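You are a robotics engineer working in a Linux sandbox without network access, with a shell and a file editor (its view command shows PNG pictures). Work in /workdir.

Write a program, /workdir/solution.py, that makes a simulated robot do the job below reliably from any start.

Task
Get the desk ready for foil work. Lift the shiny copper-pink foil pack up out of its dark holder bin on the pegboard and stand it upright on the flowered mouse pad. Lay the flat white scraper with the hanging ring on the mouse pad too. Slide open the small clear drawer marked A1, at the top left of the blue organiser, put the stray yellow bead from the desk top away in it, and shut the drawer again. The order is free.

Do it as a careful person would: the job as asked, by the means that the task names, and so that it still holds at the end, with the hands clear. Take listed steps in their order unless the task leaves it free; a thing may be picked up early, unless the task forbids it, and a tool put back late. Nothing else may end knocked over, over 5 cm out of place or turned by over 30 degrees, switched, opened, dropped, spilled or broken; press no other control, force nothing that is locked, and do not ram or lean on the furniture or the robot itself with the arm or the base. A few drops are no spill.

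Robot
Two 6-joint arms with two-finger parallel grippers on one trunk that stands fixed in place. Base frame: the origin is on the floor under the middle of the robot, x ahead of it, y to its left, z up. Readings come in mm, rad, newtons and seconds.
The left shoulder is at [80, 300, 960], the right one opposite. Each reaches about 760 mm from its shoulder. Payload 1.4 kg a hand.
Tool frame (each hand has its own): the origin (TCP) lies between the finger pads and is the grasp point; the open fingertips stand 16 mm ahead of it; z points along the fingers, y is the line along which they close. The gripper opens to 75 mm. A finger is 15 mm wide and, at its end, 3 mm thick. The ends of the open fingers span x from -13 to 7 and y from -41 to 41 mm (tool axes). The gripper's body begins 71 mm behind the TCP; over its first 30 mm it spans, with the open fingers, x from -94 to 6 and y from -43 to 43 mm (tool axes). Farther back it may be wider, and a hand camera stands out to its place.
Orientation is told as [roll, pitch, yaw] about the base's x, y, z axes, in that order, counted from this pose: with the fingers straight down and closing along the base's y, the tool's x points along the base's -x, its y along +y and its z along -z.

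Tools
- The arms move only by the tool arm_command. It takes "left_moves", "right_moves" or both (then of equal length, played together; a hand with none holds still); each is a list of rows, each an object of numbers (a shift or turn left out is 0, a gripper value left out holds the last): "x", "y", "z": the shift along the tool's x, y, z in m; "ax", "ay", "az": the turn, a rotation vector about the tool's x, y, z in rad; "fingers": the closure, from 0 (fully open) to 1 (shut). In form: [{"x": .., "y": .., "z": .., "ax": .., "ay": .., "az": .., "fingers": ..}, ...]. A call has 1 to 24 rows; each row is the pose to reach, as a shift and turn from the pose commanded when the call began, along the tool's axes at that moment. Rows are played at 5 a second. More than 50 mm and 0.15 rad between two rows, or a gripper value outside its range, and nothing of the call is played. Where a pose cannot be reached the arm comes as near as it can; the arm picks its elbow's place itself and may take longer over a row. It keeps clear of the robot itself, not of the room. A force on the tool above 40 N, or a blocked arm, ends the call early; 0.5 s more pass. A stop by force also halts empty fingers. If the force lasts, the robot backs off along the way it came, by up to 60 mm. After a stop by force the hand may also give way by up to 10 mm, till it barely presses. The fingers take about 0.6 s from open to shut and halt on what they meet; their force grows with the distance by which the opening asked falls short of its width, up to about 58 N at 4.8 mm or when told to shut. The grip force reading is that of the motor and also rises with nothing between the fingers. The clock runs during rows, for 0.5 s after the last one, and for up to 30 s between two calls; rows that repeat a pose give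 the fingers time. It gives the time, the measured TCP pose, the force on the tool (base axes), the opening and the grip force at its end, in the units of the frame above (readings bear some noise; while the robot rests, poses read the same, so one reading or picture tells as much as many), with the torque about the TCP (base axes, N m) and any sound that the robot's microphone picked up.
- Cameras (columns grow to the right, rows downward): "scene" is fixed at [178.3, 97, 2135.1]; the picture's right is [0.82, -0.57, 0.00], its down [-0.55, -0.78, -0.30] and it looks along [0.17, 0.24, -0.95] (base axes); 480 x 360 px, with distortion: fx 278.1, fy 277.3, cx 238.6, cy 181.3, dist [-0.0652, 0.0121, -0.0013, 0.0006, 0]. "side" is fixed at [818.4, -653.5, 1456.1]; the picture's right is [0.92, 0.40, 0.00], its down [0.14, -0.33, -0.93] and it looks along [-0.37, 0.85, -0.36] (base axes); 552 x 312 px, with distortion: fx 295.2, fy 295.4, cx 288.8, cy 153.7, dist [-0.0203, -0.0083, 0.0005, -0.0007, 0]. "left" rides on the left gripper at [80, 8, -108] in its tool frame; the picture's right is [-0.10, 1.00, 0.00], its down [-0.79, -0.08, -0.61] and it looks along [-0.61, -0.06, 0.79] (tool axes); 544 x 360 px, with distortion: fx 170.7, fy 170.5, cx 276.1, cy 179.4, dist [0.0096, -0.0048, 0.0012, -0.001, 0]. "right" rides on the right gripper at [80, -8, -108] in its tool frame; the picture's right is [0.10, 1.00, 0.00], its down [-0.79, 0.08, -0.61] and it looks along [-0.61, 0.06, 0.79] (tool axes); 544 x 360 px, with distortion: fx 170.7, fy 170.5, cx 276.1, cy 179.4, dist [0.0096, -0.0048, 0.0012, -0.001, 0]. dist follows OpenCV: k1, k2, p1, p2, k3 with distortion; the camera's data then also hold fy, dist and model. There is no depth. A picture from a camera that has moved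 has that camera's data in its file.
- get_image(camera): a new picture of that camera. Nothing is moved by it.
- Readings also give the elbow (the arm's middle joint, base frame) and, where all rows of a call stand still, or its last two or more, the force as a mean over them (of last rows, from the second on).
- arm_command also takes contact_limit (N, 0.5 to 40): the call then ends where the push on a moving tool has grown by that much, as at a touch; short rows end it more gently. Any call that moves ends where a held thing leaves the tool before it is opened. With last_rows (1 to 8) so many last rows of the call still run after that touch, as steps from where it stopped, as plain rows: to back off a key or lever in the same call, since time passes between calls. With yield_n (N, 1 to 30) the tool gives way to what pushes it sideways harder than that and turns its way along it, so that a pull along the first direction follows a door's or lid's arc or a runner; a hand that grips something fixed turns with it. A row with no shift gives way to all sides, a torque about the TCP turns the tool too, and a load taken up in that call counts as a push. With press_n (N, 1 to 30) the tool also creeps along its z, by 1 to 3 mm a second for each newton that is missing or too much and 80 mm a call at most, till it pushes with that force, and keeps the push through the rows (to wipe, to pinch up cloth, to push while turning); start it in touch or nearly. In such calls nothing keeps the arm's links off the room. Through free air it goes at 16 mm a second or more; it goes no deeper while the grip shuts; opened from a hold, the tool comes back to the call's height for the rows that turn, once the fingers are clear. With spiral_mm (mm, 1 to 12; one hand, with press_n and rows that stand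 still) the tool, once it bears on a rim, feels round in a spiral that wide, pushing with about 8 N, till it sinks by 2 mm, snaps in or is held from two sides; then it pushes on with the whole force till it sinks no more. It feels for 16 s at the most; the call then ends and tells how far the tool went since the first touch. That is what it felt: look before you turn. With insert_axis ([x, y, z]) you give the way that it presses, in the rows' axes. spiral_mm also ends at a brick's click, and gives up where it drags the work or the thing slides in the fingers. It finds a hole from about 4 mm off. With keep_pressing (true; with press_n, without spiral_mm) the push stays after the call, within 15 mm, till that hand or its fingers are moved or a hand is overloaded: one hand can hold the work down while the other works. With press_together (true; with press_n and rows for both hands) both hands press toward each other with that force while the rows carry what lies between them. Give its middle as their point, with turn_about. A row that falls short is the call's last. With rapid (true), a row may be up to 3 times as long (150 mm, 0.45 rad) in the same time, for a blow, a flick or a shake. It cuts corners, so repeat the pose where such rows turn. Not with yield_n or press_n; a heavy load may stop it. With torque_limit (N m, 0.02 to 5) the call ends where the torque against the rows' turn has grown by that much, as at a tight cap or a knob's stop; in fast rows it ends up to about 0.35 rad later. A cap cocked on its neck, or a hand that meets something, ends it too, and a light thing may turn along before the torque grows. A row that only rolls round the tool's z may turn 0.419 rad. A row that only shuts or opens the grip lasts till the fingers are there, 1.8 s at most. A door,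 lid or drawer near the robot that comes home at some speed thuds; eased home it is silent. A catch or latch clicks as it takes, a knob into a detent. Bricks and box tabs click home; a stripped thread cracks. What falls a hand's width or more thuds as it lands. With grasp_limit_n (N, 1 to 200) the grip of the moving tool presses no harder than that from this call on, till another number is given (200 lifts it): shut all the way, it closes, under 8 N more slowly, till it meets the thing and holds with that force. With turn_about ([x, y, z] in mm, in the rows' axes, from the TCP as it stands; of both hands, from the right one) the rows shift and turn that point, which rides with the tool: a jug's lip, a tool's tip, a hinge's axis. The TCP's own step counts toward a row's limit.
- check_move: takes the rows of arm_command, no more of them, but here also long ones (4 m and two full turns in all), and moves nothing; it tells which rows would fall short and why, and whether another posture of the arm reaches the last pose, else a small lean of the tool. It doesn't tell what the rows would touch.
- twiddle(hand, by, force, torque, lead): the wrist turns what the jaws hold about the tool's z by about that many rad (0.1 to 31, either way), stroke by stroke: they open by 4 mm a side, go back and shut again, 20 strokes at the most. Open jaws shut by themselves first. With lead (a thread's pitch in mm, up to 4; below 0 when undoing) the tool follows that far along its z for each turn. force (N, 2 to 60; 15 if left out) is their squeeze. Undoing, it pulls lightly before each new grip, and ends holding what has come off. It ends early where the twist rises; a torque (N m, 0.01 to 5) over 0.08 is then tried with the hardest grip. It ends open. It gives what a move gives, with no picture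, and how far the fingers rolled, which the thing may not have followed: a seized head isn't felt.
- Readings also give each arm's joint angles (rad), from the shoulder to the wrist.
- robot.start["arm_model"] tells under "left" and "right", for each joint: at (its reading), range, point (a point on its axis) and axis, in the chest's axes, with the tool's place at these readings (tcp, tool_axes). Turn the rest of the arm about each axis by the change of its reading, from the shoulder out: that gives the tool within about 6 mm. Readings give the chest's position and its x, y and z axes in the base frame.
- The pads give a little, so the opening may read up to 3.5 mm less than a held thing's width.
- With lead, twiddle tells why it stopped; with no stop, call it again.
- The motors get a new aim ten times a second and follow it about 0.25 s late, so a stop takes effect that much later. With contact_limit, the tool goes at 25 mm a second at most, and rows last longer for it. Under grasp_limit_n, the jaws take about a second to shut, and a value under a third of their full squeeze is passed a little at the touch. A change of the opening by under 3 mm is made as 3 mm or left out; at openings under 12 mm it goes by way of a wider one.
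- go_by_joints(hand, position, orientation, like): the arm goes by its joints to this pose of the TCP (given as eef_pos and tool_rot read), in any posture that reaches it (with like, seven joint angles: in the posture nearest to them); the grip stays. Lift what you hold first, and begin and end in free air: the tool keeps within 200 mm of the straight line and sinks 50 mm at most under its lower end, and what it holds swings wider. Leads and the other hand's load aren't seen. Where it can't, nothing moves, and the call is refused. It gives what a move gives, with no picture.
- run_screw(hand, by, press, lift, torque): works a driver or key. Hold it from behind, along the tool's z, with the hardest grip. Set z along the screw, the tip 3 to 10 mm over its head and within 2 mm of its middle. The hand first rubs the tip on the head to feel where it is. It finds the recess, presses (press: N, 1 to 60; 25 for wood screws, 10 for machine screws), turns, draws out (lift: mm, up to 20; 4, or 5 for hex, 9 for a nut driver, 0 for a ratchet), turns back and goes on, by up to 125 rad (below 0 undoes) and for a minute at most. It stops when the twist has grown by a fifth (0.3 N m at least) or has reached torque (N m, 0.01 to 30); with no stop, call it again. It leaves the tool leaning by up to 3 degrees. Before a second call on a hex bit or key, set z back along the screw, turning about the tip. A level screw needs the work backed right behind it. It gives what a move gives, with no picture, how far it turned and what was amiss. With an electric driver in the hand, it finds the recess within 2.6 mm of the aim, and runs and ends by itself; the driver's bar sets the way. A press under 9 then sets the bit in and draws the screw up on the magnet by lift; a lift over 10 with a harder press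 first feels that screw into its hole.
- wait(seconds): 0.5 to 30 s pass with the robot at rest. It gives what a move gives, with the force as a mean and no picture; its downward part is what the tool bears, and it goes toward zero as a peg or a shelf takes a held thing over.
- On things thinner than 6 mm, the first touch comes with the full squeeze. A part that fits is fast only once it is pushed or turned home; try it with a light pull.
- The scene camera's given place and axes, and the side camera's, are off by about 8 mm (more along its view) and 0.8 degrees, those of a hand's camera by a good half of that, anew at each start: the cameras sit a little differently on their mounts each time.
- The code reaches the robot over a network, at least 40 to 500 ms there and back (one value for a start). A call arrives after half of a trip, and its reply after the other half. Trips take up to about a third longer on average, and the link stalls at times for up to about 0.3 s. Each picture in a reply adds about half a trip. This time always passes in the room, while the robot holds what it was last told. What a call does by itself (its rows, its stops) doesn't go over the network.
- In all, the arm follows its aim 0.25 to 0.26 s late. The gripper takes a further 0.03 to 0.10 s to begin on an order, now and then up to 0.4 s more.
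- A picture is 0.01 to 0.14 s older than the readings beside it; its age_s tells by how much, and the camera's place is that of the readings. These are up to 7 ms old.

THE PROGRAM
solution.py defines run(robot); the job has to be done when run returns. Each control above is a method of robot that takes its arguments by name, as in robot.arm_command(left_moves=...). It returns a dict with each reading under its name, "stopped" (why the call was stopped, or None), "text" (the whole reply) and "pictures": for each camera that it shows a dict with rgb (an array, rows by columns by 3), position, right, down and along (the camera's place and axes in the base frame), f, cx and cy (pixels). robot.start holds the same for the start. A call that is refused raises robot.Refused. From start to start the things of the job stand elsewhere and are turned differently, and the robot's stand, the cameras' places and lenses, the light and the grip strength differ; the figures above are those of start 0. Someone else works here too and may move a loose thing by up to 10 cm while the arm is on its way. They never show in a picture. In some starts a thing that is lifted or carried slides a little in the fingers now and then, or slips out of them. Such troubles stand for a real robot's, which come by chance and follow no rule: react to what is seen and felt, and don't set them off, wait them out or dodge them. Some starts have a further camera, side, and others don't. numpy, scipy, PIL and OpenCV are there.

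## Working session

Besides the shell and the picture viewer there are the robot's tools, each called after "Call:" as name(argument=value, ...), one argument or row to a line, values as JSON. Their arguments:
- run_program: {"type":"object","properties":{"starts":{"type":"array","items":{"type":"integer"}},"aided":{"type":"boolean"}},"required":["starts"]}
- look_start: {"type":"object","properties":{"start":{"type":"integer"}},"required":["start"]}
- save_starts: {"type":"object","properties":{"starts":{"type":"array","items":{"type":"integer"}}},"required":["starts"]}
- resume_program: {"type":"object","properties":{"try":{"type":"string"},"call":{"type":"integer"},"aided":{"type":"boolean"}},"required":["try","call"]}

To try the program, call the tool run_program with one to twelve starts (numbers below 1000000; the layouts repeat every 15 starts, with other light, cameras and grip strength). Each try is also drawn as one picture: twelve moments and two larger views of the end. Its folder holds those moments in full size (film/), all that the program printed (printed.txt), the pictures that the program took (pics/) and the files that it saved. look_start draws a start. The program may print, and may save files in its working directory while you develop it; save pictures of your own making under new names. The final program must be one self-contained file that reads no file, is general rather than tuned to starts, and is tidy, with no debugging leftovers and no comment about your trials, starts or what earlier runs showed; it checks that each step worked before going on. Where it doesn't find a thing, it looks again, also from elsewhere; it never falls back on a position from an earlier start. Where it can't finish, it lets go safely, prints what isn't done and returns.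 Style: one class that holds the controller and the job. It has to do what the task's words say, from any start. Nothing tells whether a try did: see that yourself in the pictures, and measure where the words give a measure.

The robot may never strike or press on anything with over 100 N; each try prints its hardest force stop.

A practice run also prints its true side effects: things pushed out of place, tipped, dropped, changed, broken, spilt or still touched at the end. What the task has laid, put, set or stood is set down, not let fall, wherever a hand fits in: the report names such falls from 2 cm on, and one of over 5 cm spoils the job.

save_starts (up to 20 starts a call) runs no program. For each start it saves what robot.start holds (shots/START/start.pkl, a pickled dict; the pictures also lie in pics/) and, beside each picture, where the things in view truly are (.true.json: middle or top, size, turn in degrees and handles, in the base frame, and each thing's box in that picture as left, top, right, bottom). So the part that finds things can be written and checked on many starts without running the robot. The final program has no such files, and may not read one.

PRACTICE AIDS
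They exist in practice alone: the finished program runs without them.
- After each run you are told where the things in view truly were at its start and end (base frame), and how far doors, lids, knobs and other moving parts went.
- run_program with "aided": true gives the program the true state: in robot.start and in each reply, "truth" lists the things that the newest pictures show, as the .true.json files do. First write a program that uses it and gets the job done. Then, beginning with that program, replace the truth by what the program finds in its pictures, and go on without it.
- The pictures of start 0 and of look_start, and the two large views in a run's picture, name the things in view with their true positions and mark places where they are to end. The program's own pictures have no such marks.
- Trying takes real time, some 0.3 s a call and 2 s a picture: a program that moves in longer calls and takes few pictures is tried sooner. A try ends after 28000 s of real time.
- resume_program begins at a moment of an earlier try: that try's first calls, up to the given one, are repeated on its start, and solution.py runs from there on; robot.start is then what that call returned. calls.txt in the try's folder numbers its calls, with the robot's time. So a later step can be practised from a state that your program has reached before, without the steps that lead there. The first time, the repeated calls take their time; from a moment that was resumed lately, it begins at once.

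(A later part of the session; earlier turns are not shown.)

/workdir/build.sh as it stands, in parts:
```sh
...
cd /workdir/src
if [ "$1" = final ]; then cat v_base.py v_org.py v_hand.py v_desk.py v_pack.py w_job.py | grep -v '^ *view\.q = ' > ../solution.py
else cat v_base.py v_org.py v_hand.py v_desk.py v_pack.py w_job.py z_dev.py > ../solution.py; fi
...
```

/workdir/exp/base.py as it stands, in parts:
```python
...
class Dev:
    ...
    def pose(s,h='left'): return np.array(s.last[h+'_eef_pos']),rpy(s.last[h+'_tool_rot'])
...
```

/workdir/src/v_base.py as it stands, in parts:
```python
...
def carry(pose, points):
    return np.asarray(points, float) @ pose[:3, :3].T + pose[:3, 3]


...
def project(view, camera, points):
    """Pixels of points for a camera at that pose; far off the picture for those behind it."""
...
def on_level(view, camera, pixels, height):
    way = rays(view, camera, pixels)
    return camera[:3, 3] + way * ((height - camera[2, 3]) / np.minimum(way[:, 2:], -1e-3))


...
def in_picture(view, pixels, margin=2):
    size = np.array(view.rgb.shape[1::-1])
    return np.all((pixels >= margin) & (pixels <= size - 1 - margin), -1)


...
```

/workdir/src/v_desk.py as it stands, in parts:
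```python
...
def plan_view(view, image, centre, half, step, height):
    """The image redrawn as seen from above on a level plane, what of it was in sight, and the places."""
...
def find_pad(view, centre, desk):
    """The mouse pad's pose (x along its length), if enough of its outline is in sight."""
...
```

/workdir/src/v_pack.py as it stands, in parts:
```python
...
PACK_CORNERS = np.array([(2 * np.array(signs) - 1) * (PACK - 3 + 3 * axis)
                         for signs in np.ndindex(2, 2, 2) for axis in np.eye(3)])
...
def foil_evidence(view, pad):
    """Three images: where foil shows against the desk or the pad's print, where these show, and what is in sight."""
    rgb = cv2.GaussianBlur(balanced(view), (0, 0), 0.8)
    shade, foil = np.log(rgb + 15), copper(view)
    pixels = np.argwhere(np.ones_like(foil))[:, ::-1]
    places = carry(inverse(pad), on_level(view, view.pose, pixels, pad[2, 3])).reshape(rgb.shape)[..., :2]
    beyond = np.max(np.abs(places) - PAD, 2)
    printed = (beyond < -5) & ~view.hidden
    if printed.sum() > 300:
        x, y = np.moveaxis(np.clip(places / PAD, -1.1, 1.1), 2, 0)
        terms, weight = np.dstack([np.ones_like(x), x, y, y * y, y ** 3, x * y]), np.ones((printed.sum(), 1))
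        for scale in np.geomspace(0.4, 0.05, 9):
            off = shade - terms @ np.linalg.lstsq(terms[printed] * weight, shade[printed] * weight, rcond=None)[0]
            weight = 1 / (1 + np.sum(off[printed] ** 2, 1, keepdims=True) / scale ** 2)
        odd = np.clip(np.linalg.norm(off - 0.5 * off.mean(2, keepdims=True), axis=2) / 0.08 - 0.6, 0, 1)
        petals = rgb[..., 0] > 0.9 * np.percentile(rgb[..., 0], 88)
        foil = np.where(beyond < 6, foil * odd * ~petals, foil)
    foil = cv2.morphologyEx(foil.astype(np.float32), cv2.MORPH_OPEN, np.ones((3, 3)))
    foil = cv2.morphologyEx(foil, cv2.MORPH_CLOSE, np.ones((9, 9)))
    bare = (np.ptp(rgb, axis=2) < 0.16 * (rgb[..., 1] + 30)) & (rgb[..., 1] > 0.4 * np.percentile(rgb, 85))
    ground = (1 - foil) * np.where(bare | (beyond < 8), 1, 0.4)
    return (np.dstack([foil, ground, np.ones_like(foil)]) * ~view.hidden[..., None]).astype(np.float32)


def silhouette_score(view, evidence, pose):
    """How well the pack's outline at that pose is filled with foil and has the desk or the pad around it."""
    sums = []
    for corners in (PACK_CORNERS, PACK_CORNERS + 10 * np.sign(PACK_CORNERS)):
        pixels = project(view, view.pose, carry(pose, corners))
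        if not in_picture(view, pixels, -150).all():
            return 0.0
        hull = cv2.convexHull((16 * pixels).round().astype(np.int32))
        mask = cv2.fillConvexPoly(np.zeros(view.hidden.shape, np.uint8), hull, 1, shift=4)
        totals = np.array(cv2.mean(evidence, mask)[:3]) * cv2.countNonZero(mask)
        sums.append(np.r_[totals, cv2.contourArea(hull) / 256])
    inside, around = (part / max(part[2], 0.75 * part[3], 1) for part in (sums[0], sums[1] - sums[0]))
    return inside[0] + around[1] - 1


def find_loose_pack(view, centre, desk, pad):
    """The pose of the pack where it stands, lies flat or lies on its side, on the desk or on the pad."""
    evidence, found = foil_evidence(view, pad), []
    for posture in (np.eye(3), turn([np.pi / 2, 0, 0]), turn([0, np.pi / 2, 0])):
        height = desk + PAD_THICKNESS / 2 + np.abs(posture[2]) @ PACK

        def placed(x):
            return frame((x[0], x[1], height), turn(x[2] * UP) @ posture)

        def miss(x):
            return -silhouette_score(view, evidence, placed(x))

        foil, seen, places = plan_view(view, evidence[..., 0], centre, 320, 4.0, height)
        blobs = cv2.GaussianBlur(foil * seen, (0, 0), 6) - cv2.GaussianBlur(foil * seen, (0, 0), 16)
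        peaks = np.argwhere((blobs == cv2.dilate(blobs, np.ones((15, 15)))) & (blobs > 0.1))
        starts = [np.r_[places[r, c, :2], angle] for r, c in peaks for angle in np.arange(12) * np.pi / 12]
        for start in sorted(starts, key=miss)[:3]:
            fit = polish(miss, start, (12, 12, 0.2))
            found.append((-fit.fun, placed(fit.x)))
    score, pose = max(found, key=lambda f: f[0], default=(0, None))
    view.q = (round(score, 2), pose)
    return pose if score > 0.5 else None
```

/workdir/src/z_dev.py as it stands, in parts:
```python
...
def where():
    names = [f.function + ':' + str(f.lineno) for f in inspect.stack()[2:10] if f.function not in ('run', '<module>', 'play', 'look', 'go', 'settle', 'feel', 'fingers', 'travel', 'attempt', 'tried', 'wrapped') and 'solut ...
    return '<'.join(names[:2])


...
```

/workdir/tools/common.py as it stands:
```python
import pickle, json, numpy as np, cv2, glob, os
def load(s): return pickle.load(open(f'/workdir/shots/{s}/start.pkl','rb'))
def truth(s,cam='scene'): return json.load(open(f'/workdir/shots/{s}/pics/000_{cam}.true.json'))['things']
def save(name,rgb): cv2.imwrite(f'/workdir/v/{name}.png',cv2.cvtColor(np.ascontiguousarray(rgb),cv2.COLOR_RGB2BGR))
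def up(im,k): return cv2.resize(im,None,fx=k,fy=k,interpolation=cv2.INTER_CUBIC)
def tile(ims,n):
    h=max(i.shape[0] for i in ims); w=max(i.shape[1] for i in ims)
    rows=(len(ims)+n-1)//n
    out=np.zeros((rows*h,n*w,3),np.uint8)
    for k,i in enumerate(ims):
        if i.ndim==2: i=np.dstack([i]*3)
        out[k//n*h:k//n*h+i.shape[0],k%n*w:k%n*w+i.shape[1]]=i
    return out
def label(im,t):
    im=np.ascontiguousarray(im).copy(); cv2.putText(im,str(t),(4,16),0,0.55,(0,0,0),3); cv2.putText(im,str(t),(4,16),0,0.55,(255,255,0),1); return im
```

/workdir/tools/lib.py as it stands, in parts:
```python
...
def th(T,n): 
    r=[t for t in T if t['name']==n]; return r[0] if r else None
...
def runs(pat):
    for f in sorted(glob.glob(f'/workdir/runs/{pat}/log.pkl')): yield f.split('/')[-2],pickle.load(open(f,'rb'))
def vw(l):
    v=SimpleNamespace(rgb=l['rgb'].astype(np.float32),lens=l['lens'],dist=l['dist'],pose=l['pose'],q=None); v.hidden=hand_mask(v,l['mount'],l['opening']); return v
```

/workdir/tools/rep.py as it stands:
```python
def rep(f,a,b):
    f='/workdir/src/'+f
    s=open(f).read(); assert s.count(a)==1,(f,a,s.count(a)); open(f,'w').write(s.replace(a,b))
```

Call:
run_program(
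  starts=[300,301,302,303,304,305,306,307],
)

```text
start 300: the program ran to its end; ended at 301 s after 244 calls; force stops 0; side effects: none; picture: runs/024_start300/film.png
truly, at the start (base frame, mm): foil flake pack middle [391.0, 658.0, 1244.0], turned -45.0 degrees; mouse pad middle [480.0, -21.0, 736.0], turned -152.0 degrees; scraper middle [432.0, 220.0, 739.0], turned -45.0 degrees; bead organiser drawer middle [660.0, 283.0, 907.0], slid to 0.0 (shut 0.0, open 101.0); chunky bead middle [354.0, 99.0, 743.0], turned -147.0 degrees; bead organiser top row first drawer top [661.0, 284.0, 897.0], turned -61.0 degrees; two-way radio volume knob middle [563.0, 443.0, 883.0], turned to 0.0 degrees (shut 0.0, open 120.0); two-way radio middle [555.0, 453.0, 872.0], turned -49.0 degrees; two-way radio volume knob middle [515.0, 499.0, 883.0], turned to 0.0 degrees (shut 0.0, open 120.0); two-way radio volume knob middle [612.0, 386.0, 883.0], turned to 0.0 degrees (shut 0.0, open 120.0); two-way radio middle [604.0, 396.0, 872.0], turned -49.0 degrees; two-way radio middle [506.0, 509.0, 872.0], turned -49.0 degrees; two-way radio talk button middle [488.0, 530.0, 837.0], slid to -0.0 (shut 0.0, open 3.0); hand cream tube middle [624.0, 260.0, 1000.0], turned -61.0 degrees; radio charger middle [530.0, 481.0, 757.0], turned -49.0 degrees; two-way radio volume knob middle [465.0, 556.0, 883.0], turned to 0.0 degrees (shut 0.0, open 120.0)
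truly, at the end (base frame, mm): foil flake pack middle [516.0, -31.0, 803.0], turned -127.0 degrees; mouse pad middle [480.0, -21.0, 736.0], turned -152.0 degrees; scraper middle [417.0, -57.0, 742.0], turned -152.0 degrees; bead organiser drawer middle [660.0, 283.0, 907.0], slid to 0.0 (shut 0.0, open 101.0); chunky bead middle [663.0, 281.0, 907.0], turned -84.0 degrees; bead organiser top row first drawer top [661.0, 284.0, 897.0], turned -61.0 degrees; spray glue can middle [686.0, -325.0, 870.0], turned -45.0 degrees; hand cream tube middle [624.0, 260.0, 1000.0], turned -61.0 degrees; two-way radio volume knob middle [563.0, 443.0, 883.0], turned to 0.0 degrees (shut 0.0, open 120.0); two-way radio volume knob middle [515.0, 499.0, 883.0], turned to 0.0 degrees (shut 0.0, open 120.0); two-way radio volume knob middle [612.0, 386.0, 883.0], turned to 0.0 degrees (shut 0.0, open 120.0); sealed snap tub middle [732.0, -400.0, 834.0], turned -48.0 degrees; two-way radio middle [555.0, 453.0, 872.0], turned -49.0 degrees; vinyl plotter go button middle [311.0, 587.0, 882.0], slid to -0.0 (shut 0.0, open 3.0); two-way radio volume knob middle [465.0, 556.0, 883.0], turned to 0.0 degrees (shut 0.0, open 120.0); two-way radio middle [604.0, 396.0, 872.0], turned -49.0 degrees
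truly, parts that move: bead organiser drawer slides from 0 (shut) to 101 (open) mm: 0 at the start, 0 to 85.1 on the way, 0 at the end; two-way radio volume knob turns from 0 (shut) to 120 (open) degrees: 0 at the start, 0 to 0 on the way, 0 at the end; two-way radio volume knob turns from 0 (shut) to 120 (open) degrees: 0 at the start, 0 to 0 on the way, 0 at the end; two-way radio volume knob turns from 0 (shut) to 120 (open) degrees: 0 at the start, 0 to 0 on the way, 0 at the end; two-way radio talk button slides from 0 (shut) to 3 (open) mm: -0 at the start, -0 to -0 on the way, -0 at the end; two-way radio volume knob turns from 0 (shut) to 120 (open) degrees: 0 at the start, 0 to 0 on the way, 0 at the end; two-way radio volume knob turns from 0 (shut) to 120 (open) degrees: 0 at the start, 0 to 0 on the way, 0 at the end; vinyl plotter go button slides from 0 (shut) to 3 (open) mm: -0 at the start, -0 to -0 on the way, -0 at the end
The desk is ready.

start 301: the program ran to its end; ended at 359 s after 241 calls; force stops 0; side effects: none; picture: runs/024_start301/film.png
truly, at the start (base frame, mm): foil flake pack middle [391.0, 729.0, 1244.0], turned -45.0 degrees; mouse pad middle [500.0, -30.0, 736.0], turned -107.0 degrees; scraper middle [432.0, 291.0, 739.0], turned -45.0 degrees; bead organiser drawer middle [660.0, 354.0, 907.0], slid to 0.0 (shut 0.0, open 101.0); chunky bead middle [303.0, 199.0, 743.0], turned 138.0 degrees; hand cream tube middle [624.0, 331.0, 1000.0], turned -61.0 degrees; two-way radio volume knob middle [612.0, 457.0, 883.0], turned to 0.0 degrees (shut 0.0, open 120.0); two-way radio volume knob middle [563.0, 514.0, 883.0], turned to 0.0 degrees (shut 0.0, open 120.0); bead organiser drawer middle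 [660.0, 354.0, 858.0], slid to 0.0 (shut 0.0, open 101.0); two-way radio middle [604.0, 467.0, 872.0], turned -49.0 degrees; two-way radio middle [555.0, 524.0, 872.0], turned -49.0 degrees; bead organiser drawer middle [660.0, 354.0, 809.0], slid to 0.0 (shut 0.0, open 101.0); two-way radio talk button middle [536.0, 545.0, 837.0], slid to -0.0 (shut 0.0, open 3.0); two-way radio volume knob middle [515.0, 570.0, 883.0], turned to 0.0 degrees (shut 0.0, open 120.0); spray glue can middle [686.0, -255.0, 870.0], turned -45.0 degrees; bead organiser drawer middle [660.0, 354.0, 760.0], slid to 0.0 (shut 0.0, open 101.0)
truly, at the end (base frame, mm): foil flake pack middle [475.0, -52.0, 803.0], turned -130.0 degrees; mouse pad middle [500.0, -30.0, 736.0], turned -107.0 degrees; scraper middle [525.0, 35.0, 742.0], turned -107.0 degrees; bead organiser drawer middle [660.0, 354.0, 907.0], slid to 0.0 (shut 0.0, open 101.0); chunky bead middle [646.0, 347.0, 907.0], turned -167.0 degrees; spray glue can middle [686.0, -255.0, 870.0], turned -45.0 degrees; sealed snap tub middle [732.0, -329.0, 834.0], turned -48.0 degrees; hand cream tube middle [624.0, 331.0, 1000.0], turned -61.0 degrees; sealed snap tub middle [732.0, -329.0, 768.0], turned -43.0 degrees; bead tube middle [641.0, 351.0, 857.0], turned 30.0 degrees; two-way radio volume knob middle [563.0, 514.0, 883.0], turned to 0.0 degrees (shut 0.0, open 120.0); two-way radio volume knob middle [612.0, 457.0, 883.0], turned to 0.0 degrees (shut 0.0, open 120.0); hand gel bottle middle [693.0, 203.0, 1003.0], turned -45.0 degrees; bead tube middle [641.0, 351.0, 808.0], turned 30.0 degrees; bead organiser drawer middle [660.0, 354.0, 858.0], slid to 0.0 (shut 0.0, open 101.0); bead tube middle [678.0, 284.0, 857.0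], turned 30.0 degrees
truly, parts that move: bead organiser drawer slides from 0 (shut) to 101 (open) mm: 0 at the start, 0 to 86.8 on the way, 0 at the end; two-way radio volume knob turns from 0 (shut) to 120 (open) degrees: 0 at the start, 0 to 0 on the way, 0 at the end; two-way radio volume knob turns from 0 (shut) to 120 (open) degrees: 0 at the start, 0 to 0 on the way, 0 at the end; two-way radio talk button slides from 0 (shut) to 3 (open) mm: -0 at the start, -0 to -0 on the way, -0 at the end; two-way radio volume knob turns from 0 (shut) to 120 (open) degrees: 0 at the start, 0 to 0 on the way, 0 at the end; two-way radio volume knob turns from 0 (shut) to 120 (open) degrees: 0 at the start, 0 to 0 on the way, 0 at the end; vinyl plotter go button slides from 0 (shut) to 3 (open) mm: -0 at the start, -0 to -0 on the way, -0 at the end; vinyl plotter load button slides from 0 (shut) to 3 (open) mm: -0 at the start, -0 to -0 on the way, -0 at the end
The desk is ready.

start 302: the program ran to its end; ended at 316 s after 251 calls; force stops 0; side effects: none; picture: runs/024_start302/film.png
truly, at the start (base frame, mm): foil flake pack middle [391.0, 658.0, 1244.0], turned -45.0 degrees; mouse pad middle [516.0, -58.0, 736.0], turned 112.0 degrees; scraper middle [432.0, 220.0, 739.0], turned -45.0 degrees; bead organiser drawer middle [660.0, 283.0, 907.0], slid to 0.0 (shut 0.0, open 101.0); chunky bead middle [328.0, 78.0, 743.0], turned 62.0 degrees; two-way radio volume knob middle [563.0, 443.0, 883.0], turned to 0.0 degrees (shut 0.0, open 120.0); two-way radio talk button middle [536.0, 474.0, 837.0], slid to -0.0 (shut 0.0, open 3.0); two-way radio middle [555.0, 453.0, 872.0], turned -49.0 degrees; two-way radio volume knob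 middle [515.0, 499.0, 883.0], turned to 0.0 degrees (shut 0.0, open 120.0); two-way radio middle [604.0, 396.0, 872.0], turned -49.0 degrees; two-way radio middle [506.0, 509.0, 872.0], turned -49.0 degrees; two-way radio talk button middle [488.0, 530.0, 837.0], slid to -0.0 (shut 0.0, open 3.0); hand cream tube middle [624.0, 260.0, 1000.0], turned -61.0 degrees; radio charger middle [530.0, 481.0, 757.0], turned -49.0 degrees; bead organiser drawer middle [660.0, 283.0, 858.0], slid to 0.0 (shut 0.0, open 101.0); bead organiser drawer middle [660.0, 283.0, 809.0], slid to 0.0 (shut 0.0, open 101.0)
truly, at the end (base frame, mm): foil flake pack middle [548.0, -4.0, 803.0], turned -83.0 degrees; mouse pad middle [516.0, -58.0, 736.0], turned 112.0 degrees; scraper middle [477.0, -78.0, 742.0], turned -158.0 degrees; bead organiser drawer middle [660.0, 283.0, 907.0], slid to 0.0 (shut 0.0, open 101.0); chunky bead middle [649.0, 277.0, 907.0], turned 133.0 degrees; spray glue can middle [686.0, -325.0, 870.0], turned -45.0 degrees; hand cream tube middle [624.0, 260.0, 1000.0], turned -61.0 degrees; sealed snap tub middle [732.0, -400.0, 834.0], turned -48.0 degrees; sealed snap tub middle [732.0, -400.0, 768.0], turned -43.0 degrees; two-way radio middle [555.0, 453.0, 872.0], turned -49.0 degrees; two-way radio middle [604.0, 396.0, 872.0], turned -49.0 degrees; two-way radio middle [506.0, 509.0, 872.0], turned -49.0 degrees; bead organiser drawer middle [660.0, 283.0, 858.0], slid to 0.0 (shut 0.0, open 101.0); bead organiser drawer middle [660.0, 283.0, 809.0], slid to 0.0 (shut 0.0, open 101.0); two-way radio middle [457.0, 565.0, 872.0], turned -49.0 degrees; bead organiser drawer middle [697.0, 216.0, 907.0], slid to 0.0 (shut 0.0, open 101.0)
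truly, parts that move: bead organiser drawer slides from 0 (shut) to 101 (open) mm: 0 at the start, 0 to 87.4 on the way, 0 at the end; two-way radio volume knob turns from 0 (shut) to 120 (open) degrees: 0 at the start, 0 to 0 on the way, 0 at the end; two-way radio talk button slides from 0 (shut) to 3 (open) mm: -0 at the start, -0 to -0 on the way, -0 at the end; two-way radio volume knob turns from 0 (shut) to 120 (open) degrees: 0 at the start, 0 to 0 on the way, 0 at the end; two-way radio volume knob turns from 0 (shut) to 120 (open) degrees: 0 at the start, 0 to 0 on the way, 0 at the end; two-way radio volume knob turns from 0 (shut) to 120 (open) degrees: 0 at the start, 0 to 0 on the way, 0 at the end; two-way radio volume knob turns from 0 (shut) to 120 (open) degrees: 0 at the start, 0 to 0 on the way, 0 at the end
The desk is ready.

start 303: the program ran to its end; ended at 311 s after 248 calls; force stops 0; side effects: none; picture: runs/024_start303/film.png
truly, at the start (base frame, mm): foil flake pack middle [391.0, 588.0, 1244.0], turned -45.0 degrees; mouse pad middle [447.0, -127.0, 736.0], turned -131.0 degrees; scraper middle [432.0, 150.0, 739.0], turned -45.0 degrees; bead organiser drawer middle [660.0, 212.0, 907.0], slid to 0.0 (shut 0.0, open 101.0); chunky bead middle [412.0, 45.0, 743.0], turned -148.0 degrees; bead organiser top row first drawer top [661.0, 213.0, 897.0], turned -61.0 degrees; two-way radio middle [506.0, 438.0, 872.0], turned -49.0 degrees; two-way radio talk button middle [488.0, 459.0, 837.0], slid to -0.0 (shut 0.0, open 3.0); two-way radio middle [555.0, 382.0, 872.0], turned -49.0 degrees; two-way radio volume knob middle [465.0, 485.0, 883.0], turned to 0.0 degrees (shut 0.0, open 120.0); two-way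 radio talk button middle [585.0, 347.0, 837.0], slid to -0.0 (shut 0.0, open 3.0); two-way radio middle [457.0, 495.0, 872.0], turned -49.0 degrees; two-way radio volume knob middle [612.0, 316.0, 883.0], turned to 0.0 degrees (shut 0.0, open 120.0); radio charger middle [530.0, 410.0, 757.0], turned -49.0 degrees; two-way radio middle [604.0, 326.0, 872.0], turned -49.0 degrees; two-way radio talk button middle [438.0, 516.0, 837.0], slid to -0.0 (shut 0.0, open 3.0)
truly, at the end (base frame, mm): foil flake pack middle [434.0, -149.0, 803.0], turned -141.0 degrees; mouse pad middle [447.0, -128.0, 736.0], turned -131.0 degrees; scraper middle [499.0, -76.0, 742.0], turned -130.0 degrees; bead organiser drawer middle [660.0, 212.0, 907.0], slid to 0.0 (shut 0.0, open 101.0); chunky bead middle [646.0, 206.0, 907.0], turned -87.0 degrees; bead organiser top row first drawer top [661.0, 213.0, 897.0], turned -61.0 degrees; spray glue can middle [686.0, -396.0, 870.0], turned -45.0 degrees; two-way radio middle [506.0, 438.0, 872.0], turned -49.0 degrees; hand cream tube middle [624.0, 189.0, 1000.0], turned -61.0 degrees; two-way radio middle [555.0, 382.0, 872.0], turned -49.0 degrees; two-way radio middle [457.0, 495.0, 872.0], turned -49.0 degrees; two-way radio middle [604.0, 326.0, 872.0], turned -49.0 degrees; radio charger middle [530.0, 410.0, 757.0], turned -49.0 degrees; sealed snap tub middle [732.0, -470.0, 834.0], turned -48.0 degrees; washi tape middle [530.0, 449.0, 1187.0], turned -45.0 degrees; bead organiser drawer middle [660.0, 212.0, 858.0], slid to 0.0 (shut 0.0, open 101.0)
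truly, parts that move: bead organiser drawer slides from 0 (shut) to 101 (open) mm: 0 at the start, 0 to 87.5 on the way, 0 at the end; two-way radio talk button slides from 0 (shut) to 3 (open) mm: -0 at the start, -0 to -0 on the way, -0 at the end; two-way radio volume knob turns from 0 (shut) to 120 (open) degrees: 0 at the start, 0 to 0 on the way, 0 at the end; two-way radio volume knob turns from 0 (shut) to 120 (open) degrees: 0 at the start, 0 to 0 on the way, 0 at the end; two-way radio volume knob turns from 0 (shut) to 120 (open) degrees: 0 at the start, 0 to 0 on the way, 0 at the end; two-way radio volume knob turns from 0 (shut) to 120 (open) degrees: 0 at the start, 0 to 0 on the way, 0 at the end; vinyl plotter go button slides from 0 (shut) to 3 (open) mm: -0 at the start, -0 to -0 on the way, -0 at the end; vinyl plotter load button slides from 0 (shut) to 3 (open) mm: -0 at the start, -0 to -0 on the way, -0 at the end
The desk is ready.

start 304: the program ran to its end; ended at 340 s after 245 calls; force stops 0; side effects: none; picture: runs/024_start304/film.png
truly, at the start (base frame, mm): foil flake pack middle [379.0, 652.0, 1244.0], turned 132.0 degrees; mouse pad middle [478.0, -27.0, 736.0], turned 172.0 degrees; scraper middle [432.0, 220.0, 739.0], turned -45.0 degrees; bead organiser drawer middle [660.0, 283.0, 907.0], slid to 0.0 (shut 0.0, open 101.0); chunky bead middle [305.0, 103.0, 743.0], turned -138.0 degrees; bead organiser top row first drawer top [661.0, 284.0, 897.0], turned -61.0 degrees; two-way radio talk button middle [536.0, 474.0, 837.0], slid to -0.0 (shut 0.0, open 3.0); two-way radio middle [555.0, 453.0, 872.0], turned -49.0 degrees; two-way radio volume knob middle [515.0, 499.0, 883.0], turned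 to 0.0 degrees (shut 0.0, open 120.0); two-way radio middle [604.0, 396.0, 872.0], turned -49.0 degrees; two-way radio middle [506.0, 509.0, 872.0], turned -49.0 degrees; two-way radio talk button middle [488.0, 530.0, 837.0], slid to -0.0 (shut 0.0, open 3.0); hand cream tube middle [624.0, 260.0, 1000.0], turned -61.0 degrees; radio charger middle [530.0, 481.0, 757.0], turned -49.0 degrees; bead organiser drawer middle [660.0, 283.0, 858.0], slid to 0.0 (shut 0.0, open 101.0); two-way radio volume knob middle [465.0, 556.0, 883.0], turned to 0.0 degrees (shut 0.0, open 120.0)
truly, at the end (base frame, mm): foil flake pack middle [420.0, -69.0, 803.0], turned 4.0 degrees; mouse pad middle [478.0, -27.0, 736.0], turned 172.0 degrees; scraper middle [487.0, 14.0, 742.0], turned -98.0 degrees; bead organiser drawer middle [660.0, 283.0, 907.0], slid to 0.0 (shut 0.0, open 101.0); bead organiser top row first drawer top [661.0, 284.0, 897.0], turned -61.0 degrees; spray glue can middle [686.0, -325.0, 870.0], turned -45.0 degrees; hand cream tube middle [624.0, 260.0, 1000.0], turned -61.0 degrees; sealed snap tub middle [732.0, -400.0, 834.0], turned -48.0 degrees; sealed snap tub middle [732.0, -400.0, 768.0], turned -43.0 degrees; bead tube middle [641.0, 280.0, 857.0], turned 30.0 degrees; two-way radio middle [555.0, 453.0, 872.0], turned -49.0 degrees; two-way radio middle [506.0, 509.0, 872.0], turned -49.0 degrees; two-way radio middle [604.0, 396.0, 872.0], turned -49.0 degrees; bead tube middle [641.0, 280.0, 808.0], turned 30.0 degrees; bead organiser drawer middle [660.0, 283.0, 858.0], slid to 0.0 (shut 0.0, open 101.0); two-way radio middle [457.0, 565.0, 872.0], turned -49.0 degrees
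truly, parts that move: bead organiser drawer slides from 0 (shut) to 101 (open) mm: 0 at the start, 0 to 86.3 on the way, 0 at the end; two-way radio talk button slides from 0 (shut) to 3 (open) mm: -0 at the start, -0 to -0 on the way, -0 at the end; two-way radio volume knob turns from 0 (shut) to 120 (open) degrees: 0 at the start, 0 to 0 on the way, 0 at the end; two-way radio volume knob turns from 0 (shut) to 120 (open) degrees: 0 at the start, 0 to 0 on the way, 0 at the end; two-way radio volume knob turns from 0 (shut) to 120 (open) degrees: 0 at the start, 0 to 0 on the way, 0 at the end; two-way radio volume knob turns from 0 (shut) to 120 (open) degrees: 0 at the start, 0 to 0 on the way, 0 at the end; two-way radio volume knob turns from 0 (shut) to 120 (open) degrees: 0 at the start, 0 to 0 on the way, 0 at the end
The desk is ready.

start 305: the program ran to its end; ended at 342 s after 249 calls; force stops 0; side effects: none; picture: runs/024_start305/film.png
truly, at the start (base frame, mm): foil flake pack middle [462.0, 658.0, 1244.0], turned -45.0 degrees; mouse pad middle [608.0, -133.0, 736.0], turned 124.0 degrees; scraper middle [503.0, 220.0, 739.0], turned -45.0 degrees; bead organiser drawer middle [731.0, 283.0, 907.0], slid to 0.0 (shut 0.0, open 101.0); chunky bead middle [461.0, 52.0, 743.0], turned -146.0 degrees; bead organiser top row first drawer top [732.0, 284.0, 897.0], turned -61.0 degrees; two-way radio volume knob middle [585.0, 499.0, 883.0], turned to 0.0 degrees (shut 0.0, open 120.0); two-way radio middle [625.0, 453.0, 872.0], turned -49.0 degrees; two-way radio middle [577.0, 509.0, 872.0], turned -49.0 degrees; two-way radio talk button middle [558.0, 530.0, 837.0], slid to -0.0 (shut 0.0, open 3.0); two-way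 radio volume knob middle [536.0, 556.0, 883.0], turned to 0.0 degrees (shut 0.0, open 120.0); two-way radio middle [675.0, 396.0, 872.0], turned -49.0 degrees; radio charger middle [601.0, 481.0, 757.0], turned -49.0 degrees; two-way radio middle [528.0, 565.0, 872.0], turned -49.0 degrees; two-way radio talk button middle [509.0, 586.0, 837.0], slid to -0.0 (shut 0.0, open 3.0); hand cream tube middle [695.0, 260.0, 1000.0], turned -61.0 degrees
truly, at the end (base frame, mm): foil flake pack middle [661.0, -167.0, 803.0], turned -129.0 degrees; mouse pad middle [608.0, -134.0, 736.0], turned 124.0 degrees; scraper middle [553.0, -131.0, 742.0], turned -146.0 degrees; bead organiser drawer middle [731.0, 283.0, 907.0], slid to 0.0 (shut 0.0, open 101.0); chunky bead middle [721.0, 278.0, 907.0], turned -86.0 degrees; bead organiser top row first drawer top [732.0, 284.0, 897.0], turned -61.0 degrees; spray glue can middle [757.0, -325.0, 870.0], turned -45.0 degrees; hand cream tube middle [695.0, 260.0, 1000.0], turned -61.0 degrees; sealed snap tub middle [803.0, -400.0, 834.0], turned -48.0 degrees; two-way radio middle [577.0, 509.0, 872.0], turned -49.0 degrees; two-way radio middle [625.0, 453.0, 872.0], turned -49.0 degrees; sealed snap tub middle [803.0, -400.0, 768.0], turned -43.0 degrees; two-way radio middle [528.0, 565.0, 872.0], turned -49.0 degrees; two-way radio middle [675.0, 396.0, 872.0], turned -49.0 degrees; bead organiser drawer middle [731.0, 283.0, 858.0], slid to 0.0 (shut 0.0, open 101.0); radio charger middle [601.0, 481.0, 757.0], turned -49.0 degrees
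truly, parts that move: bead organiser drawer slides from 0 (shut) to 101 (open) mm: 0 at the start, 0 to 86.2 on the way, 0 at the end; two-way radio volume knob turns from 0 (shut) to 120 (open) degrees: 0 at the start, 0 to 0 on the way, 0 at the end; two-way radio talk button slides from 0 (shut) to 3 (open) mm: -0 at the start, -0 to -0 on the way, -0 at the end; two-way radio volume knob turns from 0 (shut) to 120 (open) degrees: 0 at the start, 0 to 0 on the way, 0 at the end; vinyl plotter go button slides from 0 (shut) to 3 (open) mm: -0 at the start, -0 to -0 on the way, -0 at the end; two-way radio volume knob turns from 0 (shut) to 120 (open) degrees: 0 at the start, 0 to 0 on the way, 0 at the end; vinyl plotter load button slides from 0 (shut) to 3 (open) mm: -0 at the start, -0 to -0 on the way, -0 at the end; two-way radio volume knob turns from 0 (shut) to 120 (open) degrees: 0 at the start, 0 to 0 on the way, 0 at the end
The desk is ready.

start 306: the program ran to its end; ended at 342 s after 244 calls; force stops 0; side effects: none; picture: runs/024_start306/film.png
truly, at the start (base frame, mm): foil flake pack middle [426.0, 694.0, 1244.0], turned -45.0 degrees; mouse pad middle [574.0, -34.0, 736.0], turned 131.0 degrees; scraper middle [468.0, 256.0, 739.0], turned -45.0 degrees; bead organiser drawer middle [696.0, 318.0, 907.0], slid to 0.0 (shut 0.0, open 101.0); chunky bead middle [360.0, 67.0, 743.0], turned 78.0 degrees; two-way radio volume knob middle [598.0, 478.0, 883.0], turned to 0.0 degrees (shut 0.0, open 120.0); two-way radio volume knob middle [648.0, 422.0, 883.0], turned to 0.0 degrees (shut 0.0, open 120.0); two-way radio middle [590.0, 488.0, 872.0], turned -49.0 degrees; two-way radio volume knob middle [550.0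, 534.0, 883.0], turned to 0.0 degrees (shut 0.0, open 120.0); two-way radio middle [639.0, 432.0, 872.0], turned -49.0 degrees; hand cream tube middle [660.0, 295.0, 1000.0], turned -61.0 degrees; two-way radio middle [541.0, 544.0, 872.0], turned -49.0 degrees; bead organiser drawer middle [696.0, 318.0, 858.0], slid to 0.0 (shut 0.0, open 101.0); two-way radio talk button middle [523.0, 565.0, 837.0], slid to -0.0 (shut 0.0, open 3.0); radio charger middle [566.0, 516.0, 757.0], turned -49.0 degrees; bead organiser drawer middle [696.0, 318.0, 809.0], slid to 0.0 (shut 0.0, open 101.0)
truly, at the end (base frame, mm): foil flake pack middle [640.0, -76.0, 803.0], turned -144.0 degrees; mouse pad middle [574.0, -34.0, 736.0], turned 131.0 degrees; scraper middle [516.0, -34.0, 742.0], turned -139.0 degrees; bead organiser drawer middle [696.0, 318.0, 907.0], slid to 0.0 (shut 0.0, open 101.0); spray glue can middle [721.0, -290.0, 870.0], turned -45.0 degrees; hand cream tube middle [660.0, 295.0, 1000.0], turned -61.0 degrees; sealed snap tub middle [767.0, -364.0, 834.0], turned -48.0 degrees; two-way radio volume knob middle [598.0, 478.0, 883.0], turned to 0.0 degrees (shut 0.0, open 120.0); sealed snap tub middle [767.0, -364.0, 768.0], turned -43.0 degrees; two-way radio volume knob middle [550.0, 534.0, 883.0], turned to 0.0 degrees (shut 0.0, open 120.0); two-way radio volume knob middle [648.0, 422.0, 883.0], turned to 0.0 degrees (shut 0.0, open 120.0); vinyl plotter go button middle [346.0, 622.0, 882.0], slid to -0.0 (shut 0.0, open 3.0); two-way radio middle [590.0, 488.0, 872.0], turned -49.0 degrees; bead organiser drawer middle [696.0, 318.0, 858.0], slid to 0.0 (shut 0.0, open 101.0); two-way radio volume knob middle [501.0, 591.0, 883.0], turned to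 0.0 degrees (shut 0.0, open 120.0); two-way radio middle [639.0, 432.0, 872.0], turned -49.0 degrees
truly, parts that move: bead organiser drawer slides from 0 (shut) to 101 (open) mm: 0 at the start, 0 to 88.3 on the way, 0 at the end; two-way radio volume knob turns from 0 (shut) to 120 (open) degrees: 0 at the start, 0 to 0 on the way, 0 at the end; two-way radio volume knob turns from 0 (shut) to 120 (open) degrees: 0 at the start, 0 to 0 on the way, 0 at the end; two-way radio volume knob turns from 0 (shut) to 120 (open) degrees: 0 at the start, 0 to 0 on the way, 0 at the end; two-way radio talk button slides from 0 (shut) to 3 (open) mm: -0 at the start, -0 to -0 on the way, -0 at the end; vinyl plotter go button slides from 0 (shut) to 3 (open) mm: -0 at the start, -0 to -0 on the way, -0 at the end; two-way radio volume knob turns from 0 (shut) to 120 (open) degrees: 0 at the start, 0 to 0 on the way, 0 at the end; two-way radio volume knob turns from 0 (shut) to 120 (open) degrees: 0 at the start, 0 to 0 on the way, 0 at the end
The desk is ready.

start 307: the program ran to its end; ended at 262 s after 250 calls; force stops 0; side effects: none; picture: runs/024_start307/film.png
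truly, at the start (base frame, mm): foil flake pack middle [356.0, 694.0, 1244.0], turned -45.0 degrees; mouse pad middle [521.0, -5.0, 736.0], turned -40.0 degrees; scraper middle [397.0, 256.0, 739.0], turned -45.0 degrees; bead organiser drawer middle [625.0, 318.0, 907.0], slid to 0.0 (shut 0.0, open 101.0); chunky bead middle [306.0, 15.0, 743.0], turned -50.0 degrees; two-way radio volume knob middle [528.0, 478.0, 883.0], turned to 0.0 degrees (shut 0.0, open 120.0); hand cream tube middle [589.0, 295.0, 1000.0], turned -61.0 degrees; two-way radio middle [568.0, 432.0, 872.0], turned -49.0 degrees; bead organiser drawer middle [625.0, 318.0, 858.0], slid to 0.0 (shut 0.0, open 101.0); two-way radio middle [519.0, 488.0, 872.0], turned -49.0 degrees; two-way radio talk button middle [501.0, 509.0, 837.0], slid to -0.0 (shut 0.0, open 3.0); bead organiser drawer middle [625.0, 318.0, 809.0], slid to 0.0 (shut 0.0, open 101.0); two-way radio volume knob middle [479.0, 534.0, 883.0], turned to 0.0 degrees (shut 0.0, open 120.0); spray glue can middle [651.0, -290.0, 870.0], turned -45.0 degrees; bead organiser drawer middle [625.0, 318.0, 760.0], slid to 0.0 (shut 0.0, open 101.0); two-way radio middle [471.0, 544.0, 872.0], turned -49.0 degrees
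truly, at the end (base frame, mm): foil flake pack middle [481.0, 58.0, 803.0], turned -121.0 degrees; mouse pad middle [521.0, -5.0, 736.0], turned -40.0 degrees; scraper middle [495.0, -43.0, 742.0], turned -130.0 degrees; bead organiser drawer middle [625.0, 318.0, 907.0], slid to 0.0 (shut 0.0, open 101.0); spray glue can middle [651.0, -290.0, 870.0], turned -45.0 degrees; hand cream tube middle [589.0, 295.0, 1000.0], turned -61.0 degrees; sealed snap tub middle [697.0, -364.0, 834.0], turned -48.0 degrees; sealed snap tub middle [697.0, -364.0, 768.0], turned -43.0 degrees; bead organiser drawer middle [625.0, 318.0, 858.0], slid to 0.0 (shut 0.0, open 101.0); hand gel bottle middle [657.0, 168.0, 1003.0], turned -45.0 degrees; two-way radio middle [568.0, 432.0, 872.0], turned -49.0 degrees; two-way radio middle [519.0, 488.0, 872.0], turned -49.0 degrees; bead organiser drawer middle [662.0, 252.0, 907.0], slid to 0.0 (shut 0.0, open 101.0); bead organiser drawer middle [625.0, 318.0, 809.0], slid to 0.0 (shut 0.0, open 101.0); bead organiser drawer middle [662.0, 252.0, 858.0], slid to 0.0 (shut 0.0, open 101.0); bead tube middle [643.0, 248.0, 808.0], turned 28.0 degrees
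truly, parts that move: bead organiser drawer slides from 0 (shut) to 101 (open) mm: 0 at the start, 0 to 85.8 on the way, 0 at the end; two-way radio volume knob turns from 0 (shut) to 120 (open) degrees: 0 at the start, 0 to 0 on the way, 0 at the end; two-way radio talk button slides from 0 (shut) to 3 (open) mm: -0 at the start, -0 to -0 on the way, -0 at the end; two-way radio volume knob turns from 0 (shut) to 120 (open) degrees: 0 at the start, 0 to 0 on the way, 0 at the end; two-way radio volume knob turns from 0 (shut) to 120 (open) degrees: 0 at the start, 0 to 0 on the way, 0 at the end; two-way radio volume knob turns from 0 (shut) to 120 (open) degrees: 0 at the start, 0 to 0 on the way, 0 at the end; pliers moving handle turns from 0 (shut) to 35 (open) degrees: -0 at the start, -0 to -0 on the way, -0 at the end
The desk is ready.
```

```bash
cd /workdir/tools; cat > k3.py <<'E'
from lib import *
import sys
def cases():
    if os.path.exists('/tmp/packviews.pkl') and 'fresh' not in sys.argv: return pickle.load(open('/tmp/packviews.pkl','rb'))
    out=[]
    for name,L in runs('0[0-9][0-9]_*'):
        if not isinstance(L[0],dict) or 'state' not in L[0] or 'rgb' not in L[0]: continue
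        n=0
        for k,l in enumerate(L):
            t=th(l['truth'] or [],'foil flake pack'); st=l['state']
            if t and t['centre'][2]<830 and st.get('load') is None and st.get('pad') is not None and (t['centre'][2]<790 or n<1):
                if out and any(o[0]==name and np.linalg.norm(o[2]['pose']-l['pose'])<8 and np.linalg.norm(np.array(o[3]['centre'])-t['centre'])<3 for o in out): continue
                out.append((name,k,l,t)); n+=t['centre'][2]>790
    pickle.dump(out,open('/tmp/packviews.pkl','wb')); return out
def see(l):
    v=vw(l); st=l['state']; desk=st['desk']
    spot=on_level(v,v.pose,[(v.lens[0,2],v.lens[1,2]-30)],desk)[0]
    pad=find_pad(v,spot,desk); pad=st['pad'] if pad is None else pad
    return v,spot,desk,pad
if __name__=='__main__':
    C=cases(); print(len(C)); line_=[]
    for name,k,l,t in C:
        v,spot,desk,pad=see(l)
        p=find_loose_pack(v,spot,desk,pad); c=np.array(t['centre'])
        px=project(v,v.pose,c); vis=in_picture(v,px,10) and not v.hidden[int(px[1]),int(px[0])]
        e=None if v.q[1] is None else np.linalg.norm(v.q[1][:3,3]-c)
        if vis or p is not None: line_.append(f"{name[:3]}/{name[9:]}:{k} z{c[2]:.0f} r{np.linalg.norm(c-v.pose[:3,3]):.0f} q{v.q[0]} e{e if e is None else round(e)}{'' if p is not None and e<25 else ' MISS' if p is None else ' WRONG'}")
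    print(' | '.join(line_))
E
time python k3.py fresh
```

```text
114
005/0:47 z828 r141 q0 eNone MISS | 006/13:49 z818 r149 q0 eNone MISS | 006/3:47 z818 r129 q0 eNone MISS | 006/5:47 z821 r133 q0 eNone MISS | 011/1:33 z803 r210 q0 eNone MISS | 011/5:32 z803 r223 q0 eNone MISS | 012/11:37 z803 r224 q0 eNone MISS | 012/12:33 z803 r208 q0 eNone MISS | 012/2:33 z803 r230 q0 eNone MISS | 012/6:33 z803 r209 q0 eNone MISS | 012/7:33 z803 r228 q0 eNone MISS | 012/9:33 z803 r222 q0 eNone MISS | 013/10:15 z750 r549 q0.56 e32 WRONG | 013/10:16 z750 r459 q0.78 e7 | 013/10:17 z750 r573 q0.28 e157 MISS | 013/10:18 z750 r396 q0.17 e186 MISS | 013/10:19 z750 r388 q0.42 e59 MISS | 013/10:21 z750 r499 q0.44 e48 MISS | 013/10:22 z750 r342 q0.68 e6 | 013/16:20 z765 r385 q0.66 e12 | 013/16:21 z765 r323 q0.64 e10 | 013/16:22 z765 r282 q0.7 e7 | 013/16:23 z765 r251 q0.79 e9 | 013/16:24 z765 r206 q0.76 e8 | 013/16:25 z765 r192 q0.71 e6 | 013/18:15 z750 r511 q0.26 e25 MISS | 013/18:16 z750 r409 q0.5 e7 MISS | 013/18:17 z750 r537 q0.17 e733 MISS | 013/18:18 z750 r326 q0.66 e39 WRONG | 013/18:19 z750 r364 q0.05 e178 MISS | 013/18:21 z750 r343 q0.7 e9 | 013/4:17 z750 r486 q0.69 e25 WRONG | 013/4:18 z750 r402 q0.69 e25 WRONG | 013/4:19 z750 r511 q0.54 e14 | 013/4:21 z750 r332 q0.7 e24 | 013/4:23 z750 r336 q0.72 e25 | 013/8:20 z747 r380 q0.56 e12 | 013/8:23 z747 r372 q0.57 e14 | 013/8:25 z747 r342 q0.58 e12 | 013/8:26 z747 r306 q0.58 e13 | 013/8:27 z747 r274 q0.59 e10 | 013/8:28 z747 r248 q0.69 e13 | 013/8:29 z747 r182 q0.62 e14 | 014/100:33 z803 r228 q0 eNone MISS | 014/101:33 z803 r222 q0 eNone MISS | 014/102:33 z803 r210 q0 eNone MISS | 014/103:33 z803 r240 q0 eNone MISS | 014/105:33 z803 r227 q0 eNone MISS | 014/106:33 z803 r208 q0 eNone MISS | 014/107:35 z803 r230 q0 eNone MISS | 014/108:34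 z803 r232 q0 eNone MISS | 014/109:33 z803 r227 q0 eNone MISS | 014/110:33 z803 r223 q0 eNone MISS | 014/111:33 z803 r207 q0 eNone MISS | 015/102:35 z803 r210 q0 eNone MISS | 015/104:36 z803 r211 q0 eNone MISS | 015/110:35 z803 r223 q0 eNone MISS | 015/111:35 z803 r214 q0 eNone MISS | 018/203:35 z803 r206 q0 eNone MISS | 018/205:39 z803 r219 q0 eNone MISS | 018/208:36 z803 r230 q0 eNone MISS | 018/209:43 z803 r193 q0 eNone MISS | 019/0:49 z803 r225 q0 eNone MISS | 019/12:49 z803 r200 q0 eNone MISS | 019/5:51 z803 r216 q0 eNone MISS | 020/1:54 z803 r206 q0 eNone MISS | 020/8:83 z803 r212 q0 eNone MISS | 021/8:97 z803 r216 q0 eNone MISS | 022/8:59 z803 r211 q0 eNone MISS | 023/0:44 z747 r428 q0.59 e13 | 023/11:45 z747 r406 q0.28 e8 MISS | 023/11:46 z747 r366 q0.26 e734 MISS | 023/11:48 z747 r412 q0.38 e10 MISS | 023/11:49 z747 r280 q0.27 e25 MISS | 023/3:52 z766 r422 q0.49 e5 MISS | 023/3:53 z766 r327 q0.7 e9 | 023/3:55 z766 r216 q0.54 e21 | 023/3:56 z766 r216 q0.74 e5 | 023/3:57 z766 r225 q0.56 e22 | 023/3:60 z803 r241 q0 eNone MISS | 023/7:54 z747 r426 q0.4 e8 MISS | 023/7:56 z747 r361 q0.52 e5 | 023/7:67 z747 r411 q0.13 e338 MISS | 023/7:70 z747 r343 q0.45 e11 MISS
real	1m22.699s
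user	1m35.991s
sys	0m1.205s
```

```bash
cd /workdir/tools; python - <<'E'
from rep import rep
rep('v_pack.py','''    """Three images: where foil shows against the desk or the pad's print, where these show, and what is in sight."""''','''    """Four images: the foil's colour against the desk or the pad's print, the same with the dark that foil may
    mirror, where the desk or the pad shows, and what is in sight."""''')
rep('v_pack.py','''    ground = (1 - foil) * np.where(bare | (beyond < 8), 1, 0.4)
    return (np.dstack([foil, ground, np.ones_like(foil)]) * ~view.hidden[..., None]).astype(np.float32)''','''    dark = np.clip(5 * (0.6 - rgb[..., 1] / np.percentile(rgb, 85)), 0, 1) * (beyond > 6)
    body = np.maximum(foil, dark * (cv2.dilate(foil, np.ones((41, 41))) > 0.7))
    ground = (1 - body) * np.where(bare | (beyond < 8), 1, 0.4)
    return (np.dstack([foil, body, ground, np.ones_like(foil)]) * ~view.hidden[..., None]).astype(np.float32)''')
rep('v_pack.py','''        totals = np.array(cv2.mean(evidence, mask)[:3]) * cv2.countNonZero(mask)
        sums.append(np.r_[totals, cv2.contourArea(hull) / 256])
    inside, around = (part / max(part[2], 0.75 * part[3], 1) for part in (sums[0], sums[1] - sums[0]))
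    return inside[0] + around[1] - 1''','''        sums.append(np.r_[np.multiply(cv2.mean(evidence, mask), cv2.countNonZero(mask)), cv2.contourArea(hull) / 256])
    inside, around = (part / max(part[3], 0.75 * part[4], 1) for part in (sums[0], sums[1] - sums[0]))
    return min(inside[1], 0.3 + 3 * inside[0]) + around[2] - 1''')
rep('v_pack.py','plan_view(view, evidence[..., 0], centre, 320','plan_view(view, evidence[..., 1], centre, 320')
E
sed -i "s/if vis or p is not None:/if (vis and c[2]<790) or p is not None:/" k3.py; python k3.py
```

```text
114
013/10:15 z750 r549 q0.56 e32 WRONG | 013/10:16 z750 r459 q0.78 e7 | 013/10:17 z750 r573 q0.29 e160 MISS | 013/10:18 z750 r396 q0.46 e191 MISS | 013/10:19 z750 r388 q0.42 e59 MISS | 013/10:21 z750 r499 q0.41 e91 MISS | 013/10:22 z750 r342 q0.68 e6 | 013/16:20 z765 r385 q0.72 e12 | 013/16:21 z765 r323 q0.48 e53 MISS | 013/16:22 z765 r282 q0.7 e7 | 013/16:23 z765 r251 q0.7 e10 | 013/16:24 z765 r206 q0.78 e7 | 013/16:25 z765 r192 q0.53 e25 WRONG | 013/18:15 z750 r511 q0.27 e23 MISS | 013/18:16 z750 r409 q0.5 e9 | 013/18:17 z750 r537 q0.19 e725 MISS | 013/18:18 z750 r326 q0.64 e40 WRONG | 013/18:19 z750 r364 q0.39 e308 MISS | 013/18:21 z750 r343 q0.7 e9 | 013/4:17 z750 r486 q0.69 e25 WRONG | 013/4:18 z750 r402 q0.69 e25 WRONG | 013/4:19 z750 r511 q0.54 e16 | 013/4:21 z750 r332 q0.69 e27 WRONG | 013/4:23 z750 r336 q0.71 e23 | 013/8:20 z747 r380 q0.57 e26 WRONG | 013/8:23 z747 r372 q0.56 e25 | 013/8:25 z747 r342 q0.56 e22 | 013/8:26 z747 r306 q0.58 e23 | 013/8:27 z747 r274 q0.55 e20 | 013/8:28 z747 r248 q0.73 e14 | 013/8:29 z747 r182 q0.73 e59 WRONG | 023/0:44 z747 r428 q0.55 e12 | 023/11:45 z747 r406 q0.79 e5 | 023/11:46 z747 r366 q0.7 e8 | 023/11:48 z747 r412 q0.66 e8 | 023/11:49 z747 r280 q0.71 e5 | 023/3:52 z766 r422 q0.49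 e4 MISS | 023/3:53 z766 r327 q0.7 e7 | 023/3:55 z766 r216 q0.58 e21 | 023/3:56 z766 r216 q0.75 e5 | 023/3:57 z766 r225 q0.59 e21 | 023/7:54 z747 r426 q0.66 e6 | 023/7:56 z747 r361 q0.75 e3 | 023/7:67 z747 r411 q0.55 e9 | 023/7:70 z747 r343 q0.67 e9
```

```bash
cd /workdir/tools; cat > k4.py <<'E'
from k3 import *
want=sys.argv[1].split(',')
ims=[]
for name,k,l,t in cases():
    if f"{name[:3]}/{name[9:]}:{k}" not in want: continue
    v,spot,desk,pad=see(l); p=find_loose_pack(v,spot,desk,pad); ev=foil_evidence(v,pad)
    c=project(v,v.pose,np.array(t['centre'])); x0=int(np.clip(c[0]-80,0,384)); y0=int(np.clip(c[1]-60,0,240))
    im=up(l['rgb'][y0:y0+120,x0:x0+160],2.5).copy(); e=up((255*ev[y0:y0+120,x0:x0+160,:3]).astype(np.uint8),2.5).copy()
    if v.q[1] is not None:
        h=cv2.convexHull(((project(v,v.pose,carry(v.q[1],PACK_CORNERS))-[x0,y0])*2.5).astype(np.int32)); cv2.polylines(im,[h],True,(0,255,0)); cv2.polylines(e,[h],True,(255,255,255))
    ims+=[label(im[::-1,::-1],f'{name[:3]}/{name[9:]}:{k} {v.q[0]}'),e[::-1,::-1]]
save('a',tile(ims,4))
E
python k4.py 013/16:21,013/16:25,013/8:29,013/8:26,023/3:55,013/4:21
```

```text
(no output)
```

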